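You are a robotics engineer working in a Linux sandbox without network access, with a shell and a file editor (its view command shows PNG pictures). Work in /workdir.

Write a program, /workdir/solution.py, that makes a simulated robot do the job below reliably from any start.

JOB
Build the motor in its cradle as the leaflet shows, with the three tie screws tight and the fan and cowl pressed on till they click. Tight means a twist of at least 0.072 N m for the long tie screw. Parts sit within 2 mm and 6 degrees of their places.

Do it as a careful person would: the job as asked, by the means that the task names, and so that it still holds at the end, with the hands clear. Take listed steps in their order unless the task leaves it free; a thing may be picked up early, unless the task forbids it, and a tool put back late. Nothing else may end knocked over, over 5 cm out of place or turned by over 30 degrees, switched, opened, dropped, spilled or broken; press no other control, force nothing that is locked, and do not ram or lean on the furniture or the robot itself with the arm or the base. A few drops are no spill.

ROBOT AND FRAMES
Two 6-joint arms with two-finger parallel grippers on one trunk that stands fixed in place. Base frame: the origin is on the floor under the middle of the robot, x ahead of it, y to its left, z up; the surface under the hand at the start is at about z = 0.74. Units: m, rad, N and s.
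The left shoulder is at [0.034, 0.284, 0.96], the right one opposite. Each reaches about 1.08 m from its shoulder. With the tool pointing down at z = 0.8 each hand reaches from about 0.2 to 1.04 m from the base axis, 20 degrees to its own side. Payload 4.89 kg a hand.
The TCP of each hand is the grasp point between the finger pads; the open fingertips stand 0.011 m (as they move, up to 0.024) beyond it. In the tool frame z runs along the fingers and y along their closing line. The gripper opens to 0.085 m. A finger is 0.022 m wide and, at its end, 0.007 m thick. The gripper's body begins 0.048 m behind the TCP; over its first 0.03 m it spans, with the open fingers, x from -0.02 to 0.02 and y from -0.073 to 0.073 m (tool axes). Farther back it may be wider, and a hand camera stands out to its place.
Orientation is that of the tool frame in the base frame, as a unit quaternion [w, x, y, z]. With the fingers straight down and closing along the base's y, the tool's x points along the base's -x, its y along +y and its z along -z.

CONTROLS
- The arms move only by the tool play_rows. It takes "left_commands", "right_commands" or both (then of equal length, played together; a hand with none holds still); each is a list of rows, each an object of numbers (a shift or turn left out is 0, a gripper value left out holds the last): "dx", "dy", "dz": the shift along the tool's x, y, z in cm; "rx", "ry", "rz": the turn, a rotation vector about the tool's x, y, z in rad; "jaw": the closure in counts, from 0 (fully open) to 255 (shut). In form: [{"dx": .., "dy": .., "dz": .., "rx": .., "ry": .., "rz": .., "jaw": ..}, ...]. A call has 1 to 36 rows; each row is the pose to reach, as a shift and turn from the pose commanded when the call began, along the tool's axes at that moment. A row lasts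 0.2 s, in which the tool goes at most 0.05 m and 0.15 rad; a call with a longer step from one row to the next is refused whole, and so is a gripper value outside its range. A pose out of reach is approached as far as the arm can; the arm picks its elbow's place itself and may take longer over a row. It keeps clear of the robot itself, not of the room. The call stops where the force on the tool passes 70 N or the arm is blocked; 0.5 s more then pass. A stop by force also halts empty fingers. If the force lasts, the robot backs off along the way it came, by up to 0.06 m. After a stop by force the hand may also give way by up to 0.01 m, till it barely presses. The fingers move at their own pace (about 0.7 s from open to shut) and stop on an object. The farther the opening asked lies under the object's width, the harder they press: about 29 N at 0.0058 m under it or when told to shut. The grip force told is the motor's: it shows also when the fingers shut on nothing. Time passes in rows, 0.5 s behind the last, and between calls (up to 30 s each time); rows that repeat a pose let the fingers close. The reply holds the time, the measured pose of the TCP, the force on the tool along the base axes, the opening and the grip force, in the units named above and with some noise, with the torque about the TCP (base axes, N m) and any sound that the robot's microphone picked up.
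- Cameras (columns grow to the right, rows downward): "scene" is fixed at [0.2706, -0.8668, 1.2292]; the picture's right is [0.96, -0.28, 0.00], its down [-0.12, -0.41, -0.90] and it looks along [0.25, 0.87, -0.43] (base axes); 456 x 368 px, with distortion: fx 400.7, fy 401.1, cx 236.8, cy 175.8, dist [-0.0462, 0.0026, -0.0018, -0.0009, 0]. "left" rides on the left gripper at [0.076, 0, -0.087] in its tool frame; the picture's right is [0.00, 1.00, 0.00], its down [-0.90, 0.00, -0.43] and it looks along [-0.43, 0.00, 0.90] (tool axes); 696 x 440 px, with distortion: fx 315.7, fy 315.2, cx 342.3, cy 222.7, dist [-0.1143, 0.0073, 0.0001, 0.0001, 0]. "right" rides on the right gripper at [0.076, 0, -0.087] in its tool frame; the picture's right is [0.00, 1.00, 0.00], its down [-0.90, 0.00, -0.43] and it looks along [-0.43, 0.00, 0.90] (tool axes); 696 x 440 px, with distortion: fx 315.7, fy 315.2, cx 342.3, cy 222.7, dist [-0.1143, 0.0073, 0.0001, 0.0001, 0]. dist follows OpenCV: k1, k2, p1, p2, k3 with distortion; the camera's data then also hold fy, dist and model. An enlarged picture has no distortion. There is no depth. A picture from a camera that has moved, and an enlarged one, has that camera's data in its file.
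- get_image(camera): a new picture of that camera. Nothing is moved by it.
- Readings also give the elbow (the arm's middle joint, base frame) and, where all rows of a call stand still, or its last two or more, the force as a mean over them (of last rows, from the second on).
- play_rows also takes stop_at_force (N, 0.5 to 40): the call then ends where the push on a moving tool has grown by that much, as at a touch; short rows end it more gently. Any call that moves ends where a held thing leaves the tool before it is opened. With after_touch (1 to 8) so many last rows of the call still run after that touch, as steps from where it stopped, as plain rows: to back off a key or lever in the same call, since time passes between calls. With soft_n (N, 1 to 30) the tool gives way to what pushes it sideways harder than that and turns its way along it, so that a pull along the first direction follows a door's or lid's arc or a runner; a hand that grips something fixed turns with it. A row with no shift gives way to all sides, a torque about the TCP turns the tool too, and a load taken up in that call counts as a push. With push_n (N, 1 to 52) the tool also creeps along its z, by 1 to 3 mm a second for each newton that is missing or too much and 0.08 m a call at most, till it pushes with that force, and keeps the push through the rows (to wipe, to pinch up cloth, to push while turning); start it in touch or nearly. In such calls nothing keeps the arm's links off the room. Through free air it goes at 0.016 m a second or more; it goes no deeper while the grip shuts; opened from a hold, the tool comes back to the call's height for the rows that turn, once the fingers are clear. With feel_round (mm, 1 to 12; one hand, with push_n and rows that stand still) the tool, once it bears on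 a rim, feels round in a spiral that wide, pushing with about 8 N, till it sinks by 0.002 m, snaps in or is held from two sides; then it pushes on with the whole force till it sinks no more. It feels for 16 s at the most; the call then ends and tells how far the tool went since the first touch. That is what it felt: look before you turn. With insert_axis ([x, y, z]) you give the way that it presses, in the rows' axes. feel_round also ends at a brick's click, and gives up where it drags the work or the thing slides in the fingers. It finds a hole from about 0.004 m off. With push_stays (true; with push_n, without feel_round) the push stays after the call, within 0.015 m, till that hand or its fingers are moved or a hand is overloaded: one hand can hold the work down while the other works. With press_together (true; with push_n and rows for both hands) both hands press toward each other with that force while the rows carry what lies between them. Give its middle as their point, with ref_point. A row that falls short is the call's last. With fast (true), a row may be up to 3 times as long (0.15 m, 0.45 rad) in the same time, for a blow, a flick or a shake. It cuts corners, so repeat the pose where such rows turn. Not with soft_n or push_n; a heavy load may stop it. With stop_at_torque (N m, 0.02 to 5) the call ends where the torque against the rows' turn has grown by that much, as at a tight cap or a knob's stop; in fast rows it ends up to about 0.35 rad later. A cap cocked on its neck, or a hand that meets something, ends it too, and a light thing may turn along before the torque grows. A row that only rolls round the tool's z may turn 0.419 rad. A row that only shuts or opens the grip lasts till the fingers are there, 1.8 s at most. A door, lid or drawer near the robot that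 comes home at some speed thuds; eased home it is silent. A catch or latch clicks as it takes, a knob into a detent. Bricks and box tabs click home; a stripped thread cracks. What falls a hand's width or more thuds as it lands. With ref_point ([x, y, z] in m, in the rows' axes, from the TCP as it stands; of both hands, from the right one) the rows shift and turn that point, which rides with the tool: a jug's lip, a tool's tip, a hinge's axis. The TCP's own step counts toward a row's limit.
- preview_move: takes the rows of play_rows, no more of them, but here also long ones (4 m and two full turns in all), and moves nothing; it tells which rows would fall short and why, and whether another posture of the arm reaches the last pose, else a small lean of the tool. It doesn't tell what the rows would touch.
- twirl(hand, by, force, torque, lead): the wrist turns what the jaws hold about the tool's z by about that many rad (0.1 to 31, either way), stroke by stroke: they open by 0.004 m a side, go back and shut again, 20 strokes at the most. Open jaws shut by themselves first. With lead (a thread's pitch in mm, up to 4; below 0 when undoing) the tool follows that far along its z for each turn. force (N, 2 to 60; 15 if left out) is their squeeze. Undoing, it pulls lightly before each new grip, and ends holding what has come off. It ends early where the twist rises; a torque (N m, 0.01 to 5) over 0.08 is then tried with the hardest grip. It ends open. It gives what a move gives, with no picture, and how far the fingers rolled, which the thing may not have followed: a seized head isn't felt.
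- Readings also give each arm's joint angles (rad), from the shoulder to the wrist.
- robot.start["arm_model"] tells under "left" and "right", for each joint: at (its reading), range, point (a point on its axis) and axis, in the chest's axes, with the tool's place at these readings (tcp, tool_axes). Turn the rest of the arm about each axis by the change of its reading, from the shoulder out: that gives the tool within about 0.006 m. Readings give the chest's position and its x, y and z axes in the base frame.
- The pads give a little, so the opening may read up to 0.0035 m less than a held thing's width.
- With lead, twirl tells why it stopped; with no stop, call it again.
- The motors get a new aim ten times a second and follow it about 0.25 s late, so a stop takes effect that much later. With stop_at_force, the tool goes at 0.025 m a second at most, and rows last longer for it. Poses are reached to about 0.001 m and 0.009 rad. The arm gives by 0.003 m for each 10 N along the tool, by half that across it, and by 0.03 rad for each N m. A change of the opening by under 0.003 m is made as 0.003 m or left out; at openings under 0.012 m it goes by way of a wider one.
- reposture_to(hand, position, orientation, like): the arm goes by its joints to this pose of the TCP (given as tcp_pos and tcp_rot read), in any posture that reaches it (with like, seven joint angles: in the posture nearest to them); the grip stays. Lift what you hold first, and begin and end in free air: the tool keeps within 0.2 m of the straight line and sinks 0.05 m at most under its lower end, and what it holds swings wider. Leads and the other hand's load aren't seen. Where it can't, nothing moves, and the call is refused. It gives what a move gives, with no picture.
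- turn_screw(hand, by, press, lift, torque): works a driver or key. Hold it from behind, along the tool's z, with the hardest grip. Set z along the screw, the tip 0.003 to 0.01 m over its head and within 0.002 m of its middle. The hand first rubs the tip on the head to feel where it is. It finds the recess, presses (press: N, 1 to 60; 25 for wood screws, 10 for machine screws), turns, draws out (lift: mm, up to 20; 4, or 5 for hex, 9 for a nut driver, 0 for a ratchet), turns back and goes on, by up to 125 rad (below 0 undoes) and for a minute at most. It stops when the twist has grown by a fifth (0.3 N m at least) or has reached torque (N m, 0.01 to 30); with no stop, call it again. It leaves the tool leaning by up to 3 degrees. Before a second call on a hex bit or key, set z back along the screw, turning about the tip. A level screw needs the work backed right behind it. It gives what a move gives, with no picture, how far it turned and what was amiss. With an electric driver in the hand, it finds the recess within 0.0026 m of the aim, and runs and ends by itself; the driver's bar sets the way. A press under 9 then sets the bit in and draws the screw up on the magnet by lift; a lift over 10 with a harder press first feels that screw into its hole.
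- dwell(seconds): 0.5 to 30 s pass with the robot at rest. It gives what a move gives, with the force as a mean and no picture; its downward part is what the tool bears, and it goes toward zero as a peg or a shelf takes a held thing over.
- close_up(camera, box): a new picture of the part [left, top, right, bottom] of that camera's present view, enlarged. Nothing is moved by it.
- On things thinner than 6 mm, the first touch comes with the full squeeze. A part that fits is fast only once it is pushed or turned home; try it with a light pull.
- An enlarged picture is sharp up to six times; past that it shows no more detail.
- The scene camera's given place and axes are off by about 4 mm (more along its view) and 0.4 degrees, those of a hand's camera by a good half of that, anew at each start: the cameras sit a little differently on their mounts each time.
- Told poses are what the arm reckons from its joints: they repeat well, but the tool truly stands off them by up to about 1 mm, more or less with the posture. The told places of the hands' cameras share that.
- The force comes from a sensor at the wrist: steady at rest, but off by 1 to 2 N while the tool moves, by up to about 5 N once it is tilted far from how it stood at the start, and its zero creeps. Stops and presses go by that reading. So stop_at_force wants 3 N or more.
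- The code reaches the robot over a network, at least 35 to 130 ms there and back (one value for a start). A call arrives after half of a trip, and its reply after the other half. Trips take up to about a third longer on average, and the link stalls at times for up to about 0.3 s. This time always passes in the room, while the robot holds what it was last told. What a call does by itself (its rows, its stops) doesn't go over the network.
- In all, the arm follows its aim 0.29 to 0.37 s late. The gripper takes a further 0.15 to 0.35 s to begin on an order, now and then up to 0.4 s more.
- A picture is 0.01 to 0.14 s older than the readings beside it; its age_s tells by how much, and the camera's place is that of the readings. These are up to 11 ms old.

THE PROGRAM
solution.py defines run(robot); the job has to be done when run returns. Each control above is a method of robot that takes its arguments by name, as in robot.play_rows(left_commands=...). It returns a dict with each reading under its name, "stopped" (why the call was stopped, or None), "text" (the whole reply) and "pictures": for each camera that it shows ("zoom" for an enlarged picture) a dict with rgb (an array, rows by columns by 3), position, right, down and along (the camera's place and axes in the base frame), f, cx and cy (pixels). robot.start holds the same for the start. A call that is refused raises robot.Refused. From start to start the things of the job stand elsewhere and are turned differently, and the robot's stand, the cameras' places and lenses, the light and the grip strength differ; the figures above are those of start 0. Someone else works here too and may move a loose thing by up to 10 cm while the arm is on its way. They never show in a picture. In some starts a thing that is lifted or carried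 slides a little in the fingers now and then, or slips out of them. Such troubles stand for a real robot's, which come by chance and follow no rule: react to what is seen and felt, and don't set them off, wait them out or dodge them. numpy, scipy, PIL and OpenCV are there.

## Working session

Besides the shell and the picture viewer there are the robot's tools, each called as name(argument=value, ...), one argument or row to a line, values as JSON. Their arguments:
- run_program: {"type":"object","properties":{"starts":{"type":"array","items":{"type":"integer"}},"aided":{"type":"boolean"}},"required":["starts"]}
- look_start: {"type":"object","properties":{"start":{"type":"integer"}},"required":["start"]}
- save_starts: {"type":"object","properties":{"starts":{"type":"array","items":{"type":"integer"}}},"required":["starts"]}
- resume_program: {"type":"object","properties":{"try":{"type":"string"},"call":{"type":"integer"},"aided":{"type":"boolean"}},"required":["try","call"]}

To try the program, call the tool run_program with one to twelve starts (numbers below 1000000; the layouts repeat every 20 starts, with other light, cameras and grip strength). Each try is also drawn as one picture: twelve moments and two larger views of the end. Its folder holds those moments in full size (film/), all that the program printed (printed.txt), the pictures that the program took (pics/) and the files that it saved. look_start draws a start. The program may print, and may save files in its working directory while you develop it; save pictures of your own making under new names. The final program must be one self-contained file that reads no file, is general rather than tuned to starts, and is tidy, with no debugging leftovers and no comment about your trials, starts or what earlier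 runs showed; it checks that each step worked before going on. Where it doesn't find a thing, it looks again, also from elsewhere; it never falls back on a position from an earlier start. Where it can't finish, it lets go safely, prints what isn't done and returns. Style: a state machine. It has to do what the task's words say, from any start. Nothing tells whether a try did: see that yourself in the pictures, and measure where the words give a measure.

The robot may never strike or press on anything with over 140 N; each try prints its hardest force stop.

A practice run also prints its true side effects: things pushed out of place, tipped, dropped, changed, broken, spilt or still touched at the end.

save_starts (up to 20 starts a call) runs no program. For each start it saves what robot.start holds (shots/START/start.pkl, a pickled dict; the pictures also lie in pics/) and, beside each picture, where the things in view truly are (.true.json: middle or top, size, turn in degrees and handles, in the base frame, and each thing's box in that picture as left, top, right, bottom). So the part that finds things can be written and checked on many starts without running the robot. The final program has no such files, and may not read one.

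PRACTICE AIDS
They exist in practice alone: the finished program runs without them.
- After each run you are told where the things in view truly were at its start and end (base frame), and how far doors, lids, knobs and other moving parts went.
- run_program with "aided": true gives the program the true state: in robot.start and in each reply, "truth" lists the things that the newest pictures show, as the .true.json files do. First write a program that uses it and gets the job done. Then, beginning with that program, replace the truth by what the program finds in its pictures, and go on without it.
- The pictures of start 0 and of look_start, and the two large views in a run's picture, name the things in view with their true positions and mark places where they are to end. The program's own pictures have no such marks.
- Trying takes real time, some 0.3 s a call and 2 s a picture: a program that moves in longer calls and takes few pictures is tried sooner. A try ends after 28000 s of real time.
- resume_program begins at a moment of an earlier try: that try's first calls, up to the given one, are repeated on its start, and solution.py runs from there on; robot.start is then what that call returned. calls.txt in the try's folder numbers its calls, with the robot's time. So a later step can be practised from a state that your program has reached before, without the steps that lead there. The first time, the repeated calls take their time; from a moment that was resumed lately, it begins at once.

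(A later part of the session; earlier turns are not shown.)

```bash
cd /workdir; sed -n 1,400p src/f_task.py
```

```text
# ---------------------------------------------------------------------- steps

class Grasp:
    """Where the fingers take a part.  Lengths are given in mm, angles in degrees.

    width, height: the width that is gripped, and the height on the part that the fingertips aim at.
    yaws: the first hand yaw against an upright part that suits the fingers, and how it repeats.
    turns: the hand's yaws against the axis of a part that lies.
    spare, pinch: how much wider than the part the fingers open, and how much narrower they are told to shut.
    tip: a part that lay isn't handed over but put down again, tipped up by that much.
    """

    def __init__(self, width, height, yaws=(0, 0), turns=(0,), spare=14, pinch=9, tip=None):
        self.width, self.point = width * MM, UP * height * MM
        self.yaws, self.turns, self.tip = np.multiply(yaws, DEG), np.multiply(turns, DEG), tip and tip * DEG
        self.opening, self.shut = (width + spare) * MM, max(width - pinch, 0) * MM


def drawing(width, height, turns=(0, 180), spare=14):
    """A grasp that only draws a lying part out of a tight place."""
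    return Grasp(width, height, turns=turns, spare=spare, tip=0)


class Step:
    """How one part is taken and set.  Lengths are given in mm, forces in N.

    top: the grasp from above.  sides: the grasps for when it has fallen over, the best first.
    base, spot: the thing that it is aimed at, and the place on that.
    seat, lead: the height of its foot over the table when set, and how much higher it first meets its base.
    short, drop: how far over its seat it may be let go, and the height over its seat that it is lowered to.
    push: the force that it is lowered with, if not by the grip's strength.
    press: the opening and the force with which the fingertips push it home; clicks: it clicks as it gets there.
    """

    def __init__(self, shape, top, sides, base, seat, lead, short=2, drop=-8, spot=(0, 0), push=None, press=None,
                 clicks=False):
        self.shape, self.top, self.sides, self.base = shape, top, sides, base
        self.seat, self.lead, self.short, self.drop = np.array([seat, lead, short, drop]) * MM
        self.spot, self.push, self.press, self.clicks = np.array([*spot, 0]) * MM, push, press, clicks


BEARING_GRASPS = Grasp(26, 2.5), [Grasp(26, 4, turns=(0, 180), tip=45)]
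SCREW_GRASPS = Grasp(8.8, 47), [Grasp(5, 28), *(drawing(6, height, spare=10) for height in (28, 12, 52)),
                                drawing(67, 33.5, (-90, 90), 9), drawing(6, 3, spare=10), drawing(6, 64, spare=10)]
STEPS = [
    Step(FLANGE, Grasp(32.8, 14.8, (0, 60), spare=10), [], CRADLE, 31, 11),
    Step(BEARING, *BEARING_GRASPS, FLANGE, 47, 6, short=5.5, press=(13, 25)),
    Step(STATOR, Grasp(58, 38), [Grasp(58, 20)], FLANGE, 41, 14),
    Step(ROTOR, Grasp(9, 99), [Grasp(31, 56), drawing(31, 56), drawing(9, 18), drawing(9, 108)], STATOR, 15.3, 92),
    Step(BEARING, *BEARING_GRASPS, ROTOR, 103.8, 42, short=12, press=(13, 25)),
    Step(SHIELD, Grasp(34.4, 31), [], ROTOR, 87, 39),
    *(Step(SCREW, *SCREW_GRASPS, SHIELD, 54.5, 59, short=36, drop=27, spot=spot, push=4, press=(0, 4))
      for spot in Shape.spots(BOSSES)),
    Step(DRIVER, Grasp(30, 149, (0, 90), pinch=30),
         [Grasp(26, 120), drawing(31, 182), drawing(6, 75), drawing(6, 35)], HOLDER, 2, 72, short=4),
    Step(SEAL, Grasp(20, 2, pinch=3), [Grasp(20, 4.5, turns=(0, 180), pinch=4, tip=45)], ROTOR, 124, 22, short=15,
         drop=8, push=12, press=(13, 12)),
    Step(FAN, Grasp(46, 2, (22.5, 45)), [Grasp(46, 4, (22.5, 45))], ROTOR, 133.7, 12, short=6, press=(13, 30),
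         clicks=True),
    Step(COWL, Grasp(58, 14), [Grasp(58, 12)], SHIELD, 113, 34, short=6, press=(0, 30), clicks=True),
]
SCREW_STEPS = [step for step in STEPS if step.shape is SCREW]

# Places of the left hand; those of the right are mirrored.
LOOKOUTS = [(0.36, 0.24, 1.12), (0.45, 0.2, 1.14), (0.4, 0.38, 1.1), (0.4, 0.08, 1.1)]
PARK = (0.38, 0.58, 1.12)
HANDOVER, HANDOVER_YAW = (0.35, 0.15, 0.99), 68 * DEG

CALIBRATION = [(0.26, 0, 0, 0), (0.2, 0, 12, 0), (0.21, 90, 30, 0), (0.21, -90, 10, 0), (0.23, 130, 35, 0),
               (0.24, 45, 55, 30), (0.22, 0, 35, 0)]    # distance, yaw, slant and pitch of the views of the cradle
LEANS = np.array([0, -12, 12, -20, 20, -30, 30]) * DEG  # for a part that an upright hand can't get at
STEEPEST = 2.0                                          # the slope at which a carried part rises and sinks
SURE, LIKELY = 0.36, 0.17                               # scores of the fit of a lost part
FALLEN_OVER = 50 * DEG                                  # a part tilted by more is taken across and handed over
HOVER = 18 * MM                                         # how high over its base a part is aimed before it is lowered
RUN_DOWN = 5.5 * MM                                     # the driver's tip in a tight screw, under a loose one's top
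TWIST = 0.12                                            # N m, well over what counts as tight
SETBACKS = 14                                           # how many one step may have


class Trouble(Exception):
    """Something that the job can't go on with."""


class Builder:
    """The state machine: each state is a method that returns the next state."""

    def __init__(self, robot):
        self.robot = robot
        self.arms = {side: Arm(robot, side) for side in ("left", "right")}
        self.arm = self.arms["left"]                     # the arm in work; the other is parked, or is the giver
        self.bench = Bench()
        self.todo = list(STEPS)
        self.slack_screws = list(SCREW_STEPS)
        self.thing = None                                # the part in work
        self.picker = self.grasp = self.approach = None  # the arm that takes it, and how: the hand's yaw and lean
        self.hold = None                                 # its pose in the tool frame while it is held
        self.giver = None                                # the arm that holds it out to the other
        self.before = None                               # the arm, its pose and its view of the motor without the part
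        self.bad_yaws = []                               # those at which a grip of this part has failed
        self.blanks = []                                 # places where a grip has shut on nothing
        self.setbacks = self.misses = 0                  # of this step; since the part was last gripped
        self.aside = np.zeros(3)                         # how far from the aim the part is tried after its misses

    def run(self):
        state = self.survey
        try:
            while state:
                state = state()
        except (Trouble, self.robot.Refused) as trouble:
            self.give_up(trouble)

    @property
    def step(self):
        return self.todo[0]

    def again(self, state, why):
        """Counts a setback and goes on with the state that mends it."""
        why = f"the {self.step.shape.name} {why}"
        self.setbacks += 1
        if self.setbacks > SETBACKS:
            raise Trouble(why)
        print(why + "; trying again")
        return state

    def lost(self):
        return self.again(self.search, "has slipped out of the fingers")

    # ------------------------------------------------------------ moving about

    def other(self, arm):
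        return self.arms["right" if arm.side == "left" else "left"]

    def use(self, arm):
        """Hands the work to an arm and parks the other."""
        if arm is not self.arm:
            self.travel(self.arm.mirrored(PARK))
            self.arm = arm

    def travel(self, goal, opening=None):
        """Goes to the goal over the things on the way, and tells whether it got there.

        The empty hand goes in an arch.  A part is carried low, so that it takes no harm if it falls.
        """
        arm, posts = self.arm, self.bench.posts(self.thing if self.hold else None)
        body, margin = underside(max(arm.opening, opening or 0)), (22 if self.hold else 13) * MM
        if self.hold:
            body = np.vstack([body, self.thing.shape.hull(self.hold)])
        poses, lifts = [arm.aim] + arm.line(arm.aim, goal, 0.015), []
        for points in (pose.at(body) for pose in poses):
            beside, above = gaps(points, posts)
            lifts.append(margin - 3 * MM - above[beside < margin].min(initial=points[:, 2].min() - arm.table))
        lifts, places = np.array(lifts), np.array([pose.p for pose in poses])
        if self.hold:
            lifts[[0, -1]] = np.maximum(lifts[[0, -1]], 0)
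            apart = np.linalg.norm(places[:, None, :2] - places[:, :2], axis=-1)
            lifts = np.max(places[:, 2] + lifts - STEEPEST * apart, axis=1) - places[:, 2]
        else:
            lifts = arch(np.maximum(lifts, 0))
        bends = np.nonzero(np.r_[1, np.abs(np.diff(lifts, 2)) > 0.3 * MM, 1])[0]
        return arm.move(*(poses[k].raised(lifts[k]) for k in bends), goal,
                        jaw=None if opening is None else jaw_count(opening))

    def view_of(self, point, radius, yaws, slant):
        """Goes to where least is hidden round a point, of the places at these yaws, and takes an enlarged picture."""
        arm, posts = self.arm, self.bench.posts()
        ring = point + SCREW.rim(np.arange(8) * np.pi / 4) * radius
        poses = [arm.viewpoint(point, distance, yaw, slant) for distance in (0.28, 0.35, 0.45) for yaw in yaws]
        poses = [pose for pose in poses if clearance(pose.at(underside(0.085)), posts) > 25 * MM] or poses[-1:]
        poses.sort(key=lambda pose: hidden((ring + point) / 2, pose.at(arm.seat.p), self.bench.solids()).sum() // 2)
        self.travel(next((pose for pose in poses if arm.reaches(pose)), poses[0]), 0.085)
        return self.look(ring, 5 * MM)

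    def side_view(self, point, radius, yaw=0.0):
        return self.view_of(point, radius, yaw + np.array([-70, 70, -105, 105]) * DEG * self.arm.sign, 30 * DEG)

    def look(self, points, margin):
        view = self.arm.look(points, margin)
        if self.hold:
            view.blockers.append((self.thing.shape, self.held()))
        if self.giver:
            view.blockers.append((fingers(self.giver.opening), self.giver.pose))
        return view

    def measure(self, thing, shift, reach, angles=(0.2, 0.2, 4), sure=1.0):
        """Fits a thing anew near where it was; a sure fit replaces its pose."""
        shape = thing.shape
        view = self.look(shape.hull(thing.pose), reach + 3 * MM)
        spread = slack(shift, angles)
        variants = shape.turns(thing.pose) if reach > 10 * MM else None
        fit = match(view, shape, thing.pose, spread, self.bench.solids(thing), reach, variants)
        if fit.score > shape.sure * sure:
            thing.pose = fit.pose
        return fit.score > shape.sure * sure

    def verify(self, spread, least, reach, yaw=0.0):
        """The pose of the part in work as views of its top from two sides have it; None if it doesn't show there."""
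        pose, shape, solids = self.thing.pose, self.thing.shape, self.bench.solids(self.thing)
        top, radius = pose.at(UP * shape.height), shape.radius + 0.25 * min(shape.height, 0.1) + 10 * MM
        second, first = self.side_view(top, radius, yaw), self.view_of(top, radius, [yaw], 0.3)
        fit = match(first, shape, pose, spread, solids, 7 * MM, shape.turns(pose))
        fit = confirmed(first, second, shape, fit.pose, solids)
        return fit.pose if fit.score > least and norm(fit.pose.at(UP * shape.height) - top) < reach else None

    # ------------------------------------------------------- getting to know it

    def scan(self, shapes):
        """Looks for waiting things from where the hand is: widely first, then closely at what is left unexplained."""
        arm, bench = self.arm, self.bench
        wide = arm.picture([110, 0, 574, 293])
        bench.learn(wide, arm.table, [shape for shape in shapes if shape not in (SCREW, DRIVER)])
        if set(shapes) & set(bench.missing()):
            bench.learn(arm.overview(), arm.table, [shape for shape in bench.missing() if shape is not SCREW])
        for patch in patches(bench.riddles(wide, arm.table)):
            if set(shapes) & set(bench.missing()):
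                bench.learn(arm.look(wide.on_level(corners(patch), arm.table), 10 * MM), arm.table, bench.missing())

    def lookouts(self):
        """Goes from one place with a view of the table to the next."""
        for place in LOOKOUTS:
            for arm in (self.arm, self.other(self.arm)):
                self.use(arm)
                self.travel(arm.mirrored(place), 0.085)
                yield

    def survey(self):
        for _ in self.lookouts():
            self.scan(self.bench.missing())
            if not self.bench.missing():
                return self.calibrate
        raise Trouble("not found: " + ", ".join(shape.name for shape in self.bench.missing()))

    def calibrate(self):
        """Finds how each camera sits on its hand from views of the cradle."""
        cradle = self.bench.having(CRADLE)[0]
        for arm in (self.arms["right"], self.arms["left"]):
            self.use(arm)
            views = []
            for distance, yaw, slant, pitch in CALIBRATION:
                angles = np.array([-yaw * arm.sign, slant, pitch]) * DEG
                pose = arm.viewpoint(cradle.pose.at(UP * 0.034), distance, *angles)
                if clearance(pose.at(underside(arm.opening)), self.bench.posts()) > 12 * MM and self.travel(pose):
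                    views.append(arm.look(CRADLE.hull(cradle.pose), 8 * MM))
            cradle.pose.p[2] = TABLE
            arm.mount, cradle.pose, agreeing = calibrated(views, CRADLE, cradle.pose)
            if agreeing < 3:
                raise Trouble("the cradle doesn't show well enough to calibrate the cameras")
            arm.table = cradle.pose.p[2]
        self.bench.forget(cradle)
        self.bench.built.append(cradle)
        self.bench.stands.append(Thing(PLATE, cradle.pose))
        return self.choose

    # ---------------------------------------------------- finding a lost part

    def search(self):
        """Looks for a part that is gone: in its stand, then from one place after the other till it is sure of it."""
        thing, shape, bench = self.thing, self.thing.shape, self.bench
        best = Fit(self.held() if self.hold else thing.pose)
        last, self.hold = best.pose.at(shape.middle), None
        self.arm.move(self.arm.aim.raised(0.06), step=0.02)
        self.dismiss_giver()
        bench.forget(thing)
        if thing.stand():
            bench.loose.insert(0, thing)
            if not self.doubt(thing.pose) and self.verify(slack((1, 1, 0.5), (1, 1, 3)), shape.sure, 4 * MM):
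                return self.choose
            bench.take(thing)
        for view, change in self.outlooks(last):
            if not shape.stand and self.stands_somewhere(shape):
                return self.choose
            for fit in self.examine(view, change):
                middle = fit.pose.at(shape.middle)
                fit.score *= within(FALL_AREA, middle) * 0.7 ** self.doubt(fit.pose)
                fit.score /= 1 + (norm((middle - last)[:2]) / 0.5) ** 2
                best = max(best, fit, key=lambda fit: fit.score)
                if best.score > SURE:
                    return self.adopt(best.pose)
            if best.score > LIKELY and not self.doubt(best.pose):
                return self.adopt(best.pose)
        if best.score < LIKELY:
            raise Trouble(f"the {shape.name} isn't to be found")
        return self.adopt(best.pose)

    def stands_somewhere(self, shape):
        """Whether a lost part shows upright on the table from where the hand is."""
        known = self.bench.having(shape)
        self.scan([shape])
        for thing in self.bench.having(shape):
            if thing not in known and self.doubt(thing.pose) > 1:
                self.bench.forget(thing)
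        return shape not in self.bench.missing()

    def doubt(self, pose):
        """How often a grip has found nothing there."""
        return sum(norm(pose.at(self.thing.shape.middle) - blank) < 8 * MM for blank in self.blanks)

    def outlooks(self, last):
        """Goes to the motor, to the last place of the part and all over the table.  Yields views and what is new."""
        arm, pose, before = self.before
        places = [(arm, pose), (self.arm, self.arm.viewpoint([*last[:2], arm.table], 0.38, 0, 10 * DEG))]
        for viewer, place in places[::1 if norm((last - self.place().p)[:2]) < 0.2 else -1]:
            self.use(viewer)
            self.travel(place, 0.085)
            view = self.arm.overview()
            yield view, changes(before, view, arm.table) if place is pose else self.bench.riddles(view, arm.table)
        for _ in self.lookouts():
            view = self.arm.overview()
            yield view, self.bench.riddles(view, arm.table)

    def examine(self, view, change):
        """Yields fits of the lost part on the patches of a change, each made from two sides."""
        arm, bench, shape, solids = self.arm, self.bench, self.thing.shape, self.bench.solids()
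        change, seats = change * within(FALL_AREA, view.on_level(view.pixels(), arm.table)), self.seats()
        leads = [(patch, arm.look(view.on_level(corners(patch), arm.table), 15 * MM)) for patch in patches(change, 3)]
        for patch, close in leads:
            pixel = np.argwhere(patch).mean(0)[::-1]
            spot, ground = bench.landing(view, pixel, arm.table), view.on_level(pixel, arm.table)
            levels = [arm.table] + [spot[2]] * int(spot[2] > arm.table + 8 * MM)
            inner = view.read(np.float32(patch), view.project(close.camera.p + close.rays(close.pixels()))) > 0.5
            if not inner.any():
                continue
            poses = [] if shape.slender else hunt(close, shape, inner, levels, solids)
            near = [seat for seat in seats if overlap(close, shape, seat, inner, solids) > 0.3]
            if near:
                variants = [pose for seat in near for pose in shape.turns(seat)]
                spread = slack((2, 2, 2), (2, 2, 3), lever=-shape.middle)
                poses.insert(0, match(close, shape, near[0], spread, solids, 5 * MM, variants).pose)
            if poses:
                second = self.side_view(poses[0].at(shape.middle), max(shape.height / 2, shape.radius) + 15 * MM)
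                fits = [confirmed(close, second, shape, pose, solids) for pose in poses]
                yield max(fits, key=lambda fit: fit.score)
            if shape.slender:
                middle, radius = (spot + ground) / 2, 0.7 * shape.height + 15 * MM
                views = self.view_of(middle, radius, [0], 15 * DEG), self.side_view(middle, radius)
                marks = [(view, np.float32(np.where(patch, 1, np.minimum(view.marked(solids, 2), 0))))]
                marks += [(one, one.marked(solids, int(1.5 * MM * one.scale(middle)))) for one in views]
                yield lying(marks, shape, levels, lambda points: bench.floor(points, arm.table))

    def seats(self):
        """The poses in which the part may have stuck on the way to its place; the rotor may lean in the stator."""
        shape, place = self.thing.shape, self.place()
        leans = [yawed(k * np.pi / 4) @ turn([tilt * DEG, 0, 0]) @ UP for k in range(8) for tilt in (10, 20)]
        return [swung(place.raised(height), shape.middle, axis) for axis in [UP] + leans * (shape is ROTOR)
                for height in np.arange(0, self.step.lead + 2 * MM, (4 if shape.slender else 2) * MM)]

    def adopt(self, pose):
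        """Takes the lost part to be at a pose."""
        shape = self.thing.shape
        if shape.reversible and pose.tilt > np.pi / 2:
            pose = pose * Pose(2 * shape.middle, DOWN)
        waits = pose.tilt < 4 * DEG and pose.p[2] < self.arm.table + 3 * MM and not shape.stand
        self.bench.loose.insert(0, Thing(shape, Pose(pose.p, yawed(pose.yaw)) if waits else pose, waits=waits))
        return self.choose

    # ---------------------------------------------------------- taking a part

    def choose(self):
        """Settles which part is next, and with which hand and how it can be taken."""
        if not self.todo:
            return self.finish
        step = self.step
        thing = self.thing = self.bench.having(step.shape)[0]
        if not thing.waits and self.in_place(step.short if step.press and not self.misses else 2 * MM):
            return self.settle_in
        arms = sorted(self.arms.values(), key=lambda arm: -arm.sign * thing.pose.p[1])
        for self.grasp, self.picker in product([step.top] if thing.pose.tilt < FALLEN_OVER else step.sides, arms):
            if thing.waits:
                thing.pose.p[2] = self.picker.table + step.shape.sunk
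            for self.approach in self.approaches():
                hand = self.grip_pose()[0]
                self.use(self.picker)
                if self.picker.reaches(hand.raised(0.2), hand.moved([-10 * MM, 0, 0])):
                    return self.sight
        raise Trouble(f"the {step.shape.name} lies where no hand can take it")

    def approaches(self):
        """For each lean of the hand at which the fingers have room, the yaw with most room and least turn."""
        pose, grasp, leans = self.thing.pose, self.grasp, LEANS
        yaws = turned = np.arange(-10, 11) * 15 * DEG
        if grasp is not self.step.top and abs(pose.tilt - np.pi / 2) > 8 * DEG:
            leans = LEANS + np.clip(pose.tilt - np.pi / 2, -30 * DEG, 30 * DEG)
        if self.lies():
            turned = np.repeat([0, -12 * DEG, 12 * DEG], len(grasp.turns))
            yaws = wrap(np.arctan2(-pose.R[1, 2], -pose.R[0, 2]) + np.tile(grasp.turns, 3) + turned)
            turned = np.abs(turned) * 3 + np.abs(yaws) / 3
        for lean in leans:
            rooms = [min(self.grip_pose((yaw, lean))[1], 12 * MM) - (angle / 0.8) ** 2 * MM
                     - 15 * MM * sum(abs(wrap(yaw - bad, np.pi)) < 25 * DEG for bad in self.bad_yaws)
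                     for yaw, angle in zip(yaws, turned)]
            if max(rooms) > -np.inf:
                yield yaws[np.argmax(rooms)], lean

    def lies(self):
        return FALLEN_OVER <= self.thing.pose.tilt < np.pi - FALLEN_OVER

    def grip_pose(self, approach=None):
        """The hand's pose on the part, as deep as there is room for; and how much room the fingers have there."""
        grasp, pose, (yaw, lean) = self.grasp, self.thing.pose, approach or self.approach
```

```bash
cd /workdir; sed -n 401,810p src/f_task.py
```

```text
        first, period = grasp.yaws
        if period and not self.lies():
            yaw += wrap(pose.yaw + first - yaw, period)
        axes, tip = tool(pose.p, yaw, lean).R, UP * fingertip_reach(grasp.width)
        if grasp is self.step.top:
            axes = swing(UP, pose.R[:, 2]) @ axes
            start, way, play = pose.at(grasp.point), -axes[:, 2], self.thing.shape.height - grasp.point[2] - 3 * MM
        else:
            tip[0] = np.clip(lean / (15 * DEG), -1, 1) * 10 * MM        # the lowest corner of the pads
            start, way, play = pose.at(grasp.point) - UP * 10 * MM, UP, 8.6 * MM
        posts, open_hand, shut_hand = self.bench.posts(self.thing), underside(grasp.opening), underside(grasp.width)
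        posts = posts[gaps(start[None], posts)[0][0] < 0.25]
        for back in np.r_[np.arange(0, min(play, 10 * MM), 0.5 * MM), np.arange(10 * MM, play, 3 * MM)]:
            hand = Pose(start + way * back, axes) * Pose(-tip)
            if hand.at(shut_hand)[:, 2].min() > self.picker.table + 0.7 * MM:
                room = clearance(hand.at(open_hand), posts)
                if room > 0.7 * MM:
                    return hand, room - back
        return hand, -np.inf

    def sight(self):
        """Measures what the part is to go on, with the hand that will bring it and at the yaw that it will have."""
        step, hand = self.step, self.grip_pose()[0]
        self.use(self.picker if self.grasp is step.top else self.other(self.picker))
        arm, base = self.arm, self.bench.topmost(SHIELD if step.shape is DRIVER else step.base)
        keyed = step.shape.period and self.grasp is step.top and step.shape is not DRIVER
        yaw = heading(self.hand_for(0, hand.inverse() * self.thing.pose)) if keyed else 0
        self.travel(arm.viewpoint(self.bench.topmost(CRADLE).pose.at(UP * 0.034), 0.27, yaw, 12 * DEG), 0.085)
        self.measure(base, (1, 1, 0.3), 4 * MM, (0.5, 0.5, 1))
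        if not self.setbacks:
            self.before = arm, arm.aim, arm.overview()
            self.before[2].blockers.append((step.shape, self.thing.pose))
        self.use(self.picker)
        return self.locate

    def locate(self):
        """Comes down over the part.  One that waits is measured from afar and again just before the grip."""
        thing, grasp = self.thing, self.grasp
        top = thing.shape.hull(thing.pose)[:, 2].max() - thing.pose.at(grasp.point)[2] + 10 * MM
        far = max(top + 20 * MM, self.arm.table + 85 * MM - thing.pose.at(grasp.point)[2])
        for height, shift, reach in ((far, 3, 14 * MM), (top + 4 * MM, 2, 4 * MM)):
            self.travel(self.grip_pose()[0] * Pose(-UP * height), grasp.opening)
            if thing.waits and not self.measure(thing, (shift, shift, 0.3), reach, sure=0.9 ** self.setbacks):
                return self.again(self.search, "isn't where it was")
        return self.grip

    def grip(self):
        """Goes round the part by feel, shuts the fingers and lifts it."""
        arm, grasp, thing, from_top = self.arm, self.grasp, self.thing, self.grasp is self.step.top
        goal = self.grip_pose()[0]
        above = goal * Pose(UP * goal.local(arm.aim.p)[2])
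        arm.move(above)
        if not arm.move(goal.raised(0 if from_top else -5 * MM), step=0.005, stop_at_force=6):
            if goal.local(arm.pose.p)[2] < -3 * MM:
                self.bad_yaws.append(heading(goal))
                return self.missed(above, "is in the fingers' way")
            goal = goal * Pose(UP * (goal.local(arm.pose.p)[2] - 0.6 * MM))
            arm.move(goal)
        arm.settle(goal)
        arm.grip(grasp.shut)
        if not self.gripping():
            arm.grip(grasp.opening)
            self.blanks.append(thing.pose.at(thing.shape.middle))
            return self.missed(above, "didn't come between the fingers")
        hold = arm.pose.inverse() * thing.pose
        endwise = abs(hold.R[1, 2]) > 0.7
        hold = swung(hold, grasp.point, unit(hold.R[:, 2] * ([0, 1, 0] if endwise else [1, 0, 1])))
        hold.p[1] += np.mean(arm.middles or [0]) - hold.at(grasp.point)[1]
        self.dismiss_giver()
        self.hold, self.misses, self.aside, stand = hold, 0, np.zeros(3), thing.stand()
        arm.clicks = self.other(arm).clicks = 0
        self.bench.take(thing)
        arm.move(arm.aim.raised(sum(shape.height for shape, _ in stand) + 12 * MM), step=0.01)
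        if not self.gripping():
            return self.lost()
        if not from_top:
            return self.present if grasp.tip is None else self.set_down
        return self.set_down if self.approach[1] else self.aim_driver if thing.shape is DRIVER else self.carry

    def missed(self, above, why):
        """Draws back from a grip that has failed."""
        self.arm.move(above)
        return self.again((self.take_back if self.setbacks % 2 else self.offer) if self.giver else self.search, why)

    def gripping(self, arm=None, grasp=None):
        arm, width = arm or self.arm, (grasp or self.grasp).width
        return abs(arm.opening - width) < 4.5 * MM and arm.opening > 0.7 * width and arm.squeeze > 2

    def clicked(self):
        return self.step.clicks and any(arm.clicks for arm in self.arms.values())

    def held(self):
        return self.arm.pose * self.hold

    def check_hold(self):
        """Measures how the part sits in the fingers, where it may have slid down.  Returns whether it shows there."""
        arm, shape, guess = self.arm, self.thing.shape, self.held()
        view = arm.look(np.vstack([shape.hull(guess), shape.hull(guess.raised(-8 * MM))]), 3 * MM)
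        pivot = self.grasp.point + UP * min(18 * MM, (shape.height - self.grasp.point[2]) / 2)
        spread = slack((0.6, 0.6, 1.2), (0.3, 1.5, 3), arm.pose.R, -guess.R @ pivot)
        swings = [swung(guess, pivot, turn(arm.pose.R[:, 1] * angle * DEG) @ guess.R[:, 2])
                  for angle in ((-3, -1.5, 0, 1.5, 3) if shape.slender else (0,))]
        shifts = [(arm.pose.R[:, 0] * along - UP * slide) * MM
                  for slide in range(-2, 23, 2) for along in {0, round(slide / 4), -round(slide / 4)}]
        slides = [Pose(pose.p + shift, pose.R @ yawed(angle * DEG))
                  for pose in swings for shift in shifts for angle in ((-4, 0, 4) if shape.period else (0,))]
        still, slid = (match(view, shape, guess, spread, reach=2.5 * MM, variants=poses, tries=tries)
                       for poses, tries in ((swings, 4), (slides, 8)))
        fit = slid if slid.score > still.score + 0.05 else still
        if fit.score > shape.sure:
            self.hold = arm.pose.inverse() * fit.pose
            arm.middles.append(self.hold.at(pivot)[1])
        return fit.score > shape.sure

    def lower(self, depth, force=None):
        """Goes down till the part meets more than the fingers can push without sliding on it."""
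        self.arm.move(self.arm.aim.raised(-depth), step=0.0015, stop_at_force=force or max(0.38 * self.arm.squeeze, 4))
        self.arm.rest()

    def let_go(self):
        self.thing.pose, self.hold = self.held(), None
        self.arm.grip(self.grasp.opening)

    def resting_place(self):
        """The hand's pose that has the part in its stand, or on a free place of the table that both hands reach."""
        arm, shape, held, from_top = self.arm, self.thing.shape, self.held(), self.grasp is self.step.top
        if from_top and shape.stand:
            return Pose(self.bench.topmost(shape.stand).pose.p + UP * shape.sunk, yawed(held.yaw)) * self.hold.inverse()
        yaw = 0 if from_top or self.grasp.tip else np.arctan2(self.hold.R[1, 2], self.hold.R[0, 2]) / 2
        lean = max(self.approach[1] - (self.grasp.tip or 0), -45 * DEG)
        axes = yawed(held.yaw) if from_top else tool(held.p, yaw, lean).R @ self.hold.R
        hull, posts = shape.hull(Pose(R=axes)), self.bench.posts()
        offset = np.r_[hull.mean(0)[:2], hull[:, 2].min()]
        grid = np.mgrid[0.34:0.52:0.02, -0.4:0.41:0.02, :1].reshape(3, -1).T + UP * arm.table
        for place in sorted(grid, key=lambda place: norm(place - held.p)):
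            hand, points = Pose(place - offset, axes) * self.hold.inverse(), hull + place - offset
            later = tool(hand.p) if from_top else tool(place + UP * 20 * MM, -yaw)
            body = np.vstack([points, hand.at(underside(self.grasp.opening)), later.at(underside(0.085))])
            if points[:, 0].min() > 0.29 and clearance(body, posts) > 18 * MM:
                if arm.reaches(later.raised(0.2), later.moved([-25 * MM, 0, 0]), hand):
                    return hand
        raise Trouble(f"there is no place to put the {shape.name} down")

    def put_down(self):
        """Brings the part down on a resting place.  Returns whether it got there."""
        goal, stand = self.resting_place(), self.grasp is self.step.top and self.thing.shape.stand
        height = 20 * MM + (stand.height if stand else 0)
        if self.travel(goal.raised(height)):
            self.lower(height + 8 * MM, 5)
        return self.arm.pose.p[2] < goal.p[2] + 18 * MM

    def set_down(self):
        """Puts the part down, to take it anew."""
        arm, thing = self.arm, self.thing
        rests = self.put_down()
        if not self.gripping():
            return self.lost()
        if not rests:
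            return self.again(self.set_down, "doesn't come down on its resting place")
        self.let_go()
        if self.grasp is not self.step.top:
            return self.again(self.search, "had to be laid down")
        thing.pose, thing.waits = Pose(thing.pose.p, yawed(thing.pose.yaw)), True
        self.bench.loose.insert(0, thing)
        arm.move(arm.aim.raised(thing.shape.height + 15 * MM - self.grasp.point[2]))
        return self.choose

    # ------------------------------------------- handing a fallen part over

    def present(self):
        """Turns the hand till the part that lay is upright, where the other hand can take it from above."""
        arm, axis = self.arm, self.hold.R[:, 2]
        pitch = -abs(np.arctan2(-axis[0], -axis[2]))
        place = arm.mirrored(HANDOVER).p + UP * 0.27 * max(-np.cos(pitch), 0)
        yaw = HANDOVER_YAW * arm.sign
        arrived = self.travel(tool(place, yaw, self.approach[1])) and arm.move(tool(place, yaw, pitch))
        if not self.gripping():
            return self.lost()
        if not arrived:
            return self.again(self.set_down, "didn't get to the other hand")
        self.thing.pose, self.hold = self.held(), None
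        self.giver, self.arm = arm, self.other(arm)
        return self.offer

    def offer(self):
        """Measures the part that is held out from two sides, and plans a grip with the fingers across the giver's."""
        giver, thing = self.giver, self.thing
        giver.rest()
        if not self.gripping(giver, self.step.sides[0]):
            return self.lost()
        self.grasp, self.approach = self.step.top, ((HANDOVER_YAW - np.pi / 2) * giver.sign, 0)
        spread = slack((4, 1, 3), (3, 2, 0.3), giver.pose.R, -thing.pose.R @ self.step.sides[0].point)
        seen = self.verify(spread, LIKELY, 15 * MM, self.approach[0])
        if seen:
            thing.pose = swung(seen, UP * thing.shape.height, thing.pose.R[:, 2])
        self.travel(self.grip_pose()[0].raised(0.13))
        return self.locate

    def take_back(self):
        """The giver keeps a part that the other hand can't get hold of, to lay it down."""
        self.arm.move(self.arm.aim.raised(0.13))
        self.use(self.giver)
        self.hold, self.grasp, self.giver = self.arm.pose.inverse() * self.thing.pose, self.step.sides[0], None
        axis = self.hold.R[:, 2]
        self.approach = 0, np.clip(np.arctan2(axis[2], axis[0]), -30 * DEG, 30 * DEG)
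        self.arm.move(tool(self.arm.aim.p, heading(self.arm.aim), self.approach[1]))
        return self.set_down

    def dismiss_giver(self):
        """The hand that held the part out lets go, draws back and parks."""
        if self.giver:
            giver, self.giver = self.giver, None
            park = giver.mirrored(PARK)
            giver.grip(self.step.sides[0].opening)
            giver.move(giver.aim * Pose(-UP * 0.07), step=0.02)
            giver.move(giver.aim * Pose(-UP * 0.05), tool(park.p, heading(giver.aim)), park)

    # --------------------------------------------------------- setting a part

    def place(self):
        """The pose that the part is to have, but for a yaw that it may differ by."""
        step, base = self.step, self.bench.topmost(self.step.base)
        mouth = min(self.arm.table + step.seat + step.lead - base.pose.p[2], base.shape.height)
        keyed = self.thing if step.shape is DRIVER else self.bench.topmost(FLANGE if step.shape is SHIELD else CRADLE)
        return Pose([*base.pose.at(step.spot + UP * mouth)[:2], self.arm.table + step.seat], yawed(keyed.pose.yaw))

    def in_place(self, short):
        """Whether the part is at its place, or at most that far over it."""
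        shape, pose, place = self.step.shape, self.thing.pose, self.place()
        off = pose.at(shape.middle) - place.at(shape.middle)
        askew = max(pose.tilt, abs(wrap(pose.yaw - place.yaw, shape.period)) if shape.period else 0)
        return norm(off[:2]) < 2.5 * MM + shape.height / 40 and -3 * MM < off[2] < short and askew < 6 * DEG

    def hand_for(self, height, hold=None):
        """The hand's pose that holds the part upright over its place, that high over its seat."""
        shape, place, hold = self.step.shape, self.place(), hold or self.hold
        yaw = -heading(hold.inverse())
        if shape.period:
            yaw = self.thing.pose.yaw if self.thing.waits else yaw
            yaw += wrap(place.yaw - yaw, shape.period)
        return Pose(place.p + UP * height, yawed(yaw)) * hold.inverse()

    def carry(self):
        """Brings the part over its place and measures how it sits in the fingers."""
        step = self.step
        arrived = self.travel(self.hand_for(step.lead + HOVER + 6 * MM))
        if not self.gripping():
            return self.lost()
        if not arrived:
            return self.again(self.carry, "didn't get to its place")
        if step.shape is not SCREW:
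            self.check_hold()
        if self.misses or step.shape is DRIVER:
            self.measure(self.bench.topmost(step.base), (1, 1, 0.3), 3 * MM, (0.2, 0.2, 1))
        return self.insert

    def insert(self):
        """Lowers the part by feel, and lets go once it is far enough in."""
        arm, step = self.arm, self.step
        start = self.hand_for(step.lead + HOVER).moved(self.aside)
        arm.move(start, step=0.01)
        arm.settle(start, self.hold.p, (0.35 if step.shape is SCREW else 0.6) * MM)
        opening = arm.opening
        self.lower(step.lead + HOVER - step.drop, step.push)
        if not self.gripping():
            return self.lost()
        high = self.held().p[2] - self.place().p[2]
        if step.shape is SEAL and arm.opening < opening + 0.5 * MM:     # on the shaft, it spreads the fingers
            arm.move(start, step=0.01)
            return self.again(self.set_down, "doesn't go on the shaft")
        if high > step.short and not self.clicked():
            arm.move(start, step=0.01)
            return self.aim_aside(slid=high > step.lead + 4 * MM)
        self.let_go()
        self.misses = 0
        return self.settle_in

    def aim_aside(self, slid):
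        """After a miss the aim goes round in a spiral, or to and fro along the pads if the part has slid on them."""
        self.misses += 1
        if slid:
            self.aside = self.arm.aim.R[:, 0] * 2 * MM * (-1) ** self.misses * ((self.misses + 1) // 2)
        else:
            self.aside = yawed(2.4 * self.misses)[:, 0] * 0.9 * MM * np.sqrt(self.misses)
        anew = self.misses == 4 and not self.step.shape.stand
        return self.again(self.set_down if anew else self.carry, "doesn't go in")

    def settle_in(self):
        """Notes the part as part of the motor, or the driver as back in its holder."""
        thing = self.thing
        self.bench.forget(thing)
        thing.waits = thing.shape is DRIVER
        (self.bench.loose if thing.waits else self.bench.built).append(thing)
        return self.press if self.step.press else self.check

    def press(self):
        """Pushes the part home with the fingertips, and feels how high it sits then."""
        arm, step, thing = self.arm, self.step, self.thing
        opening, force = step.press[0] * MM, step.press[1]
        start = fingertips(thing.pose.at(UP * (thing.shape.height + 6 * MM)), opening, heading(arm.aim))
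        if norm((arm.aim.p - start.p)[:2]) > 5 * MM:
            self.travel(start.raised(15 * MM))
        arm.move(start.raised(max(arm.aim.p[2] - start.p[2], 0)))
        arm.grip(opening)
        for harder in (1, 1.5):
            arm.move(start)
            arm.move(start.raised(self.place().p[2] - thing.pose.p[2] - 10 * MM - harder * force * 0.3 * MM),
                     step=0.001, stop_at_force=harder * force)
            arm.rest()
            high = arm.pose.p[2] - fingertip_reach(arm.opening) - thing.shape.height - self.place().p[2]
            if step.clicks and not self.clicked():
                home = harder > 1 and high < 0.8 * MM
            else:
                home = high < 1.8 * MM
            if home and high > -3 * MM:
                return self.check
        self.misses += 1
        return self.again(self.search, "doesn't sit home")

    def check(self):
        """Draws the hand back and looks whether the part sits at its place."""
        arm, step, thing = self.arm, self.step, self.thing
        thing.pose.p[2] = arm.table + step.seat
        clear = fingertips(thing.pose.at(UP * (max(thing.shape.height, 30 * MM) + 25 * MM)), 0, heading(arm.aim))
        arm.move(arm.aim.raised(max(clear.p[2] - arm.aim.p[2], 0)))
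        self.travel(clear, 0.07)
        shows = step.shape is SCREW or self.measure(thing, (2, 2, 1), 6 * MM, sure=0.75) and self.in_place(4 * MM)
        if not shows:
            return self.again(self.search, "doesn't show at its place")
        if step.shape is not DRIVER or not self.slack_screws:
            self.todo.pop(0)
            self.setbacks, self.bad_yaws, self.blanks = 0, [], []
        return self.choose

    # ------------------------------------------------------------ the screws

    def over_screw(self, height):
        """The upright hand's pose with the driver's tip that high over the top of a loose screw."""
        step = self.slack_screws[0]
        head = self.bench.topmost(SHIELD).pose.at(step.spot + UP * 26 * MM)
        head[2] = self.arm.table + step.seat + SCREW.height + height
        return tool(head - DOWN @ self.hold.p)

    def aim_driver(self):
        """Holds the driver over the next screw and measures its tip; one that sits askew goes back to be taken anew."""
        arm = self.arm
        if not self.slack_screws:
            return self.carry
        arrived = self.travel(self.over_screw(24 * MM))
        if not self.gripping():
            return self.lost()
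        if not arrived:
            return self.again(self.aim_driver, "didn't get to the screw")
        if not self.check_hold():
            return self.again(self.carry, "doesn't show in the fingers")
        slid = self.hold.p[2] - self.grasp.point[2] - fingertip_reach(arm.opening)
        askew = norm(self.hold.p[:2]) > 7 * MM or slid > 12 * MM
        return self.again(self.carry, "sits askew in the fingers") if askew else self.tighten

    def tighten(self):
        """Turns a screw till the twist rises.  A screw counts as tight once it takes the twist without turning."""
        arm, start = self.arm, self.over_screw(12 * MM)
        arm.move(start.raised(arm.aim.p[2] - start.p[2]), start, step=0.015)
        arm.settle(start, self.hold.p)
        arm.move(arm.aim.raised(-27 * MM), step=0.001, stop_at_force=4)
        touched = arm.stopped and self.over_screw(0).p[2] - arm.pose.p[2] < 11 * MM
        arm.move(arm.aim.raised(6 * MM))
        turned = 0
        for _ in range(5 if touched and self.gripping() else 0):
            turned += arm.turn_screw(by=60, press=10, lift=4, torque=TWIST)
            if arm.stopped:
                break
        sunk = self.over_screw(0).p[2] - arm.pose.p[2]
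        twisted = "twist has grown" in (arm.stopped or "")
        arm.move(arm.aim.raised(sunk + 15 * MM), step=0.005)
        screw = self.slack_screws.pop(0)
        if turned > 1.5:
            self.slack_screws += [other for other in SCREW_STEPS if other not in [screw, *self.slack_screws]]
            self.slack_screws.append(screw)
        elif not (twisted and RUN_DOWN < sunk < 3 * RUN_DOWN):
            self.slack_screws.append(screw)
            return self.again(self.aim_driver, "didn't get the screw tight")
        return self.aim_driver

    # -------------------------------------------------------------- the ends

    def finish(self):
        self.travel(self.arm.mirrored(PARK))
        print("The motor is built.")

    def give_up(self, trouble):
        """Tells what isn't done, puts down what is held and parks."""
        print(f"Stopped: {trouble}. Not done: " + ", ".join(step.shape.name for step in self.todo))
        try:
            if self.giver:
                self.take_back()
            if self.hold:
                self.put_down()
                self.let_go()
            self.arm.move(self.arm.aim.raised(0.08), step=0.02)
            self.travel(self.arm.mirrored(PARK), 0.085)
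        except (Trouble, self.robot.Refused) as further:
            print(f"The hand stays where it is: {further}.")


def run(robot):
    Builder(robot).run()
```

```bash
cd /workdir; cat dev/log.py; cat dev/sl.py; ls; ls tries 2>/dev/null | tail -12
```

```text
# ===== development logging (not part of the final file)
import pickle as _pk, os as _os, time as _time, traceback as _tb, re as _re
np.set_printoptions(precision=2, suppress=True, linewidth=200)
_S = {'n': 0, 'b': None, 'calls': 0, 't': 0, 'truth': None}
_LOG = open('log.txt', 'w')
def _p(*a):
    print(*a, file=_LOG); _LOG.flush()
_print = print
def print(*a, **k):
    _print(*a, **k)
    if not k: _p('!!', *a)
def _f(p):
    return '(%.1f %.1f %.1f)' % tuple((np.asarray(p) - [0, 0, 0.74]) * 1000)
def _tv(pose):
    return '(%.1f %.1f)' % (pose.R[0, 2] / DEG, pose.R[1, 2] / DEG)
_KNOWN = {}
def _truth(things):
    things = things['things'] if isinstance(things, dict) else things
    for t in things:
        name = t['name'].split()[-1]; c = np.array(t['centre']); old = _KNOWN.setdefault(name, [])
        if any(norm(c - o[0]) < 0.0016 and abs(t.get('tilt', 0) - o[1]) < 2 and abs(wrap(t['yaw'] - o[2], 360)) < 3 for o in old): continue
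        many = {'bearing': 2, 'screw': 3}.get(name, 1)
        if len(old) >= many and _S['calls'] > 2: _p('     truth', name, '(%.0f %.0f %.0f)' % tuple((c - [0, 0, .74]) * 1000), 'yaw', t['yaw'], 'tilt', t.get('tilt'))
        old.append((c, t.get('tilt', 0), t['yaw']))
        if many == 1: del old[:-1]
class _Robot:
    def __init__(s, r): s.r = r; s.start = r.start; s.Refused = r.Refused
    def __getattr__(s, name):
        def call(**k):
            _S['calls'] += 1
            try: rep = getattr(s.r, name)(**k)
            except s.r.Refused as e:
                _p('  #%d %s REFUSED %s' % (_S['calls'], name, e)); raise
            _S['t'] = rep.get('time_s', _S['t'])
            if rep.get('truth'): _truth(rep['truth']); _S['truth'] = rep['truth']
            if name in ('close_up', 'get_image', 'preview_move'):
                if name == 'preview_move': _p('  preview', rep['text'][:200])
                return rep
            side = k.get('hand') or ('left' if 'left_commands' in k else 'right' if 'right_commands' in k else _S['b'].arm.side)
            rows = k.get(side + '_commands', [])
            opt = {a: b for a, b in k.items() if 'commands' not in a and a != 'hand'}
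            w, x, y, z = rep[side + '_tcp_rot']; P = Pose(rep[side + '_tcp_pos'], Rotation.from_quat([x, y, z, w]).as_matrix())
            extra = [l for l in rep['text'].split('\n') if not _re.match(r'(time_s|left_|right_|chest|truth|left joints|right joints)', l) and l.strip()]
            _p('  #%d t%.0f %s %s n%d %s -> %s h%.1f lean%s F%s M%s w%.1f g%.0f %s' % (_S['calls'], _S['t'], side[0], name, len(rows), opt or '', _f(P.p), heading(P) / DEG, _tv(P),
               rep[side + '_wrist_force'], rep[side + '_moment'], rep[side + '_gripper_width'] * 1000, rep[side + '_finger_force'], ' | '.join(extra)[:600]))
            return rep
        return call
def _draw(view, shape, fit, guess, blockers, tag):
    im = np.clip(view.image, 0, 255).astype(np.uint8)[:, :, ::-1].copy()
    for u, v in Outline(view, shape, fit.pose, blockers, spacing=7).uv: cv2.circle(im, (int(round(u)), int(round(v))), 1, (0, 0, 255), -1)
    _S['n'] += 1; name = 'm%03d_%s_%s.jpg' % (_S['n'], tag, shape.name.split()[-1])
    cv2.putText(im, '%.2f' % fit.score, (3, 32), 0, 0.6, (255, 0, 0), 2); cv2.imwrite(name, im); return name
_match = match
def match(view, shape, guess, spread, blockers=(), *a, **k):
    fit = _match(view, shape, guess, spread, blockers, *a, **k)
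    import sys
    who = sys._getframe(1).f_code.co_name
    if who == 'check_hold': _S['holds'] = _S.get('holds', 0) + 1
    if who not in ('sightings', 'calibrated', 'hunt', 'confirmed', 'examine'):
        name = _draw(view, shape, fit, guess, blockers, _S.get('state', ''))
        _pk.dump(dict(call=view.call, camera=(view.camera.p, view.camera.R), shape=shape.name, guess=(guess.p, guess.R), fit=(fit.pose.p, fit.pose.R), spread=spread, tint=view.tint,
                      tool=view.tool, opening=view.opening, blockers=[(s.name, p.p, p.R) for s, p in [*blockers, *view.blockers[1:]]], who=who, pic=view.pic), open(name[:-4] + '.pkl', 'wb'))
        _p('   fit %s %s score %.2f at %s yaw %.1f tilt %s moved %s dyaw %.1f' % (name[:4], shape.name, fit.score, _f(fit.pose.p), fit.pose.yaw / DEG, _tv(fit.pose), (fit.pose.p - guess.p) * 1000, wrap(fit.pose.yaw - guess.yaw) / DEG), who)
    return fit
_picture = Arm.picture
def _pic(self, box):
    v = _picture(self, box); v.call = _S['calls']; v.tool = (self.pose.p, self.pose.R); v.opening = self.opening; return v
Arm.picture = _pic
_vinit = View.__init__
def _vi(self, picture, *a):
    _vinit(self, picture, *a); self.pic = dict(picture); self.pic['rgb'] = cv2.imencode('.jpg', np.ascontiguousarray(picture['rgb']), [1, 97])[1]
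View.__init__ = _vi
def _wrap(name):
    f = getattr(Builder, name)
    def g(self, *a, **k):
        _S['state'] = name
        _p('== %s %s  (call %d, t %.0f)' % (name, self.todo[0].shape.name if self.todo else '', _S['calls'], _S['t']))
        if name in ('choose', 'aim_driver', 'search', 'present', 'carry'): _save(self, name)
        if STOP(self, name): return None
        r = f(self, *a, **k)
        if name == 'survey': _p('   ', [(t.shape.name, _f(t.pose.p), round(t.worth, 2)) for t in self.bench.loose])
        if name == 'calibrate': _p('   ', [(s, a.mount.p * 1000, turn_vector(a.mount.R) * 1000, a.table) for s, a in self.arms.items()])
        if self.hold: _p('    hold', self.hold.p * 1000, _tv(self.hold))
        return r
    g.__name__ = name; setattr(Builder, name, g)
_NAMES = {id(v): k for k, v in globals().items() if isinstance(v, Shape)}
View.__getstate__ = lambda s: dict(pic=s.pic, camera=s.camera, tint=s.tint, opening=s.opening, tool=s.tool)
def _vset(s, d):
    pic = dict(d['pic']); pic['rgb'] = cv2.imdecode(pic['rgb'], 1); s.__init__(pic, None, d['tint']); s.camera = d['camera']; s.opening = d['opening']; s.tool = d['tool']; s.blockers = [(fingers(s.opening), Pose(*s.tool))]
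View.__setstate__ = _vset
class _P(_pk.Pickler):
    def persistent_id(s, o):
        if isinstance(o, Shape) and id(o) in _NAMES: return ('shape', _NAMES[id(o)])
        if isinstance(o, Step): return ('step', STEPS.index(o))
        if isinstance(o, _Robot): return ('robot', 0)
        if isinstance(o, Grasp): return ('grasp', [g for s in STEPS for g in (s.top, *s.sides)].index(o))
        if isinstance(o, type) and o.__name__ in globals() and globals()[o.__name__] is o and o is not Rotation: return ('class', o.__name__)
class _U(_pk.Unpickler):
    def persistent_load(s, i): return {'shape': globals().get, 'class': globals().get, 'step': STEPS.__getitem__, 'grasp': [g for s in STEPS for g in (s.top, *s.sides)].__getitem__, 'robot': lambda _: _S['robot']}[i[0]](i[1])
def _save(b, name):
    _P(open('s%03d_%s.pkl' % (_S['calls'], name), 'wb')).dump({k: v for k, v in b.__dict__.items() if not callable(v) or k == 'robot'})
for _n in ('survey calibrate choose sight locate grip carry insert press check finish tighten aim_driver set_down give_up search present offer take_back').split():
    if hasattr(Builder, _n): _wrap(_n)
def _true(shape, near):
    th = _S['truth'] or []; th = th['things'] if isinstance(th, dict) else th
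    c = [t for t in th if t['name'].split()[-1] == shape.name.split()[-1]]
    if not c: return 'no truth'
    t = min(c, key=lambda t: norm(near - t['centre'])); return 'truth off %s t%d y%d' % (((near - t['centre']) / MM).round().astype(int), t['tilt'], t['yaw'])
_examine = Builder.examine
def _ex(self, view, change):
    _S['n'] += 1; im = np.clip(view.image, 0, 255).astype(np.uint8)[:, :, ::-1].copy()
    for k, p in enumerate(patches(change, 3)): im[p] = im[p] * 0.5 + np.array([(0, 0, 127), (0, 127, 0), (127, 0, 0)][k])
    cv2.imwrite('m%03d_change.jpg' % _S['n'], im); _p('   change m%03d' % _S['n'], [int(p.sum()) for p in patches(change, 3)])
    _S['views'] = []; shape = self.thing.shape
    for fit in _examine(self, view, change):
        ims = []; _S['n'] += 1
        for v in _S['views'][-2:]:
            im = np.clip(v.image, 0, 255).astype(np.uint8)[:, :, ::-1].copy()
            for u, w in Outline(v, shape, fit.pose, self.bench.solids(), spacing=7).uv: cv2.circle(im, (int(round(u)), int(round(w))), 1, (0, 0, 255), -1)
            cv2.putText(im, '%.2f' % fit.score, (3, 32), 0, 0.8, (255, 0, 0), 2); ims.append(cv2.resize(im, (696, 440)))
        cv2.imwrite('m%03d_examine_%s.jpg' % (_S['n'], shape.name.split()[-1]), np.hstack(ims))
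        _P(open('m%03d_examine.pkl' % _S['n'], 'wb')).dump(dict(view=view, views=_S['views'], change=np.float16(change), fit=fit, shape=shape, solids=self.bench.solids(), truth=_S['truth'], before=self.before[2]))
        _p('   exam m%03d %.2f at %s tilt %.0f %s' % (_S['n'], fit.score, _f(fit.pose.at(shape.middle)), fit.pose.tilt / DEG, _true(shape, fit.pose.at(shape.middle))))
        yield fit
Builder.examine = _ex
_look = Arm.look
def _lk(self, *a, **k):
    v = _look(self, *a, **k); _S.setdefault('views', []).append(v); del _S['views'][:-12]; return v
Arm.look = _lk
_grip = Builder.grip
def _gr(self):
    t = self.thing
    if not t.waits: _p('   astray %s %s y%.0f l%.0f at %s tilt %.0f %s' % (self.arm.side, 'top' if self.grasp is self.step.top else self.step.sides.index(self.grasp), self.approach[0] / DEG, self.approach[1] / DEG, _f(t.pose.at(t.shape.middle)), t.pose.tilt / DEG, _true(t.shape, t.pose.at(t.shape.middle))))
    return _grip(self)
_gr.__name__ = 'grip'; Builder.grip = _gr
def run(robot):
    robot = _S['robot'] = _Robot(robot)
    global START
    START = ([n for n, k in globals().get('KEYS', {}).items() if norm(np.r_[robot.start['left_tcp_pos'], robot.start['right_tcp_pos']] - k) < 0.002] + [-1])[0]
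    if robot.start.get('truth'): _truth(robot.start['truth'])
    try:
        if RESUME:
            b = Builder.__new__(Builder); b.__dict__ = _U(open(RESUME, 'rb')).load(); _S['b'] = b
            name = _os.path.basename(RESUME)[:-4]; _S['calls'] = int(name[1:].split('_')[0])
            first = getattr(b, name.split('_', 1)[1])
            if 'HOOK' in globals(): first = HOOK(b) or first
            b.survey = first
        else:
            b = _S['b'] = Builder(robot)
            if 'SETUP' in globals(): SETUP(b)
        b.run()
    except Exception:
        _p(_tb.format_exc()); print(_tb.format_exc()[-600:])
    print('calls', _S['calls'], 't', _S['t'], 'todo', [s.shape.name for s in b.todo])
#!/usr/bin/env python3
"""short log: sl.py RUN [from] [to] : states, fits, truth, stops, messages"""
import sys,re,glob
run=glob.glob('/workdir/runs/'+sys.argv[1])[0]; a=sys.argv[2] if len(sys.argv)>2 else '=='; b=sys.argv[3] if len(sys.argv)>3 else None
on=False; out=[]; truth=[]
for l in open(run+'/log.txt'):
    l=l.rstrip()
    if not on and re.search(a,l): on=True
    elif on and b and re.search(b,l): break
    if not on or 'preview' in l or l.startswith('    hold') or l.startswith('    [('): continue
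    if l.startswith('=='): m=re.match(r'== (\w+) (.*?) *\(call (\d+)',l); out.append('\n' * (m[1] in('choose','aim_driver'))+'[%s%s %s]'%(m[1],' '+m[2] if m[1]=='choose' else '',m[3])); continue
    m=re.match(r'\s+fit (m\d+) (.*) score (\S+) at (\(.*?\)) yaw (\S+) tilt (\(.*?\)) moved \[(.*?)\] dyaw (\S+)',l)
    if m:
        d=[float(x) for x in m[7].split()]; out.append('%s %s %s%s'%(m[1],m[2].split()[-1],m[3][1:],' d(%.1f %.1f %.1f)'%tuple(d) if max(map(abs,d))>1.2 else '')); continue
    if l.strip().startswith('truth'): truth.append(l.strip()[6:].replace('.0','').replace('yaw ','y').replace('tilt ','t')); continue
    m=re.match(r'\s+#(\d+) t\d+ (\w) (\w+) n\d+ (.*?) -> (\(.*?\)) h(\S+) lean(\(.*?\)) F(\[.*?\]) M.*? w(\S+) g(\d+) ?(.*)',l)
    if m:
        t=m[11]; t=re.sub(r'stopped in row (\d+) .*?: the force on the tool changed.*',r'STOP',t); t=re.sub(r'stopped in row \d+ .*?: (.{0,30}).*',r'\1',t)
        if t or m[3]=='turn_screw': out.append('#%s %s w%s %s%s'%(m[1],m[5],m[9],t,' T:'+truth[-1] if truth else ''))
        truth=[]; continue
    out.append(l.strip())
print(' '.join(out).replace(' \n','\n'))
dev
log.txt
pics
runs
shots
solution.py
src
start0
v
```

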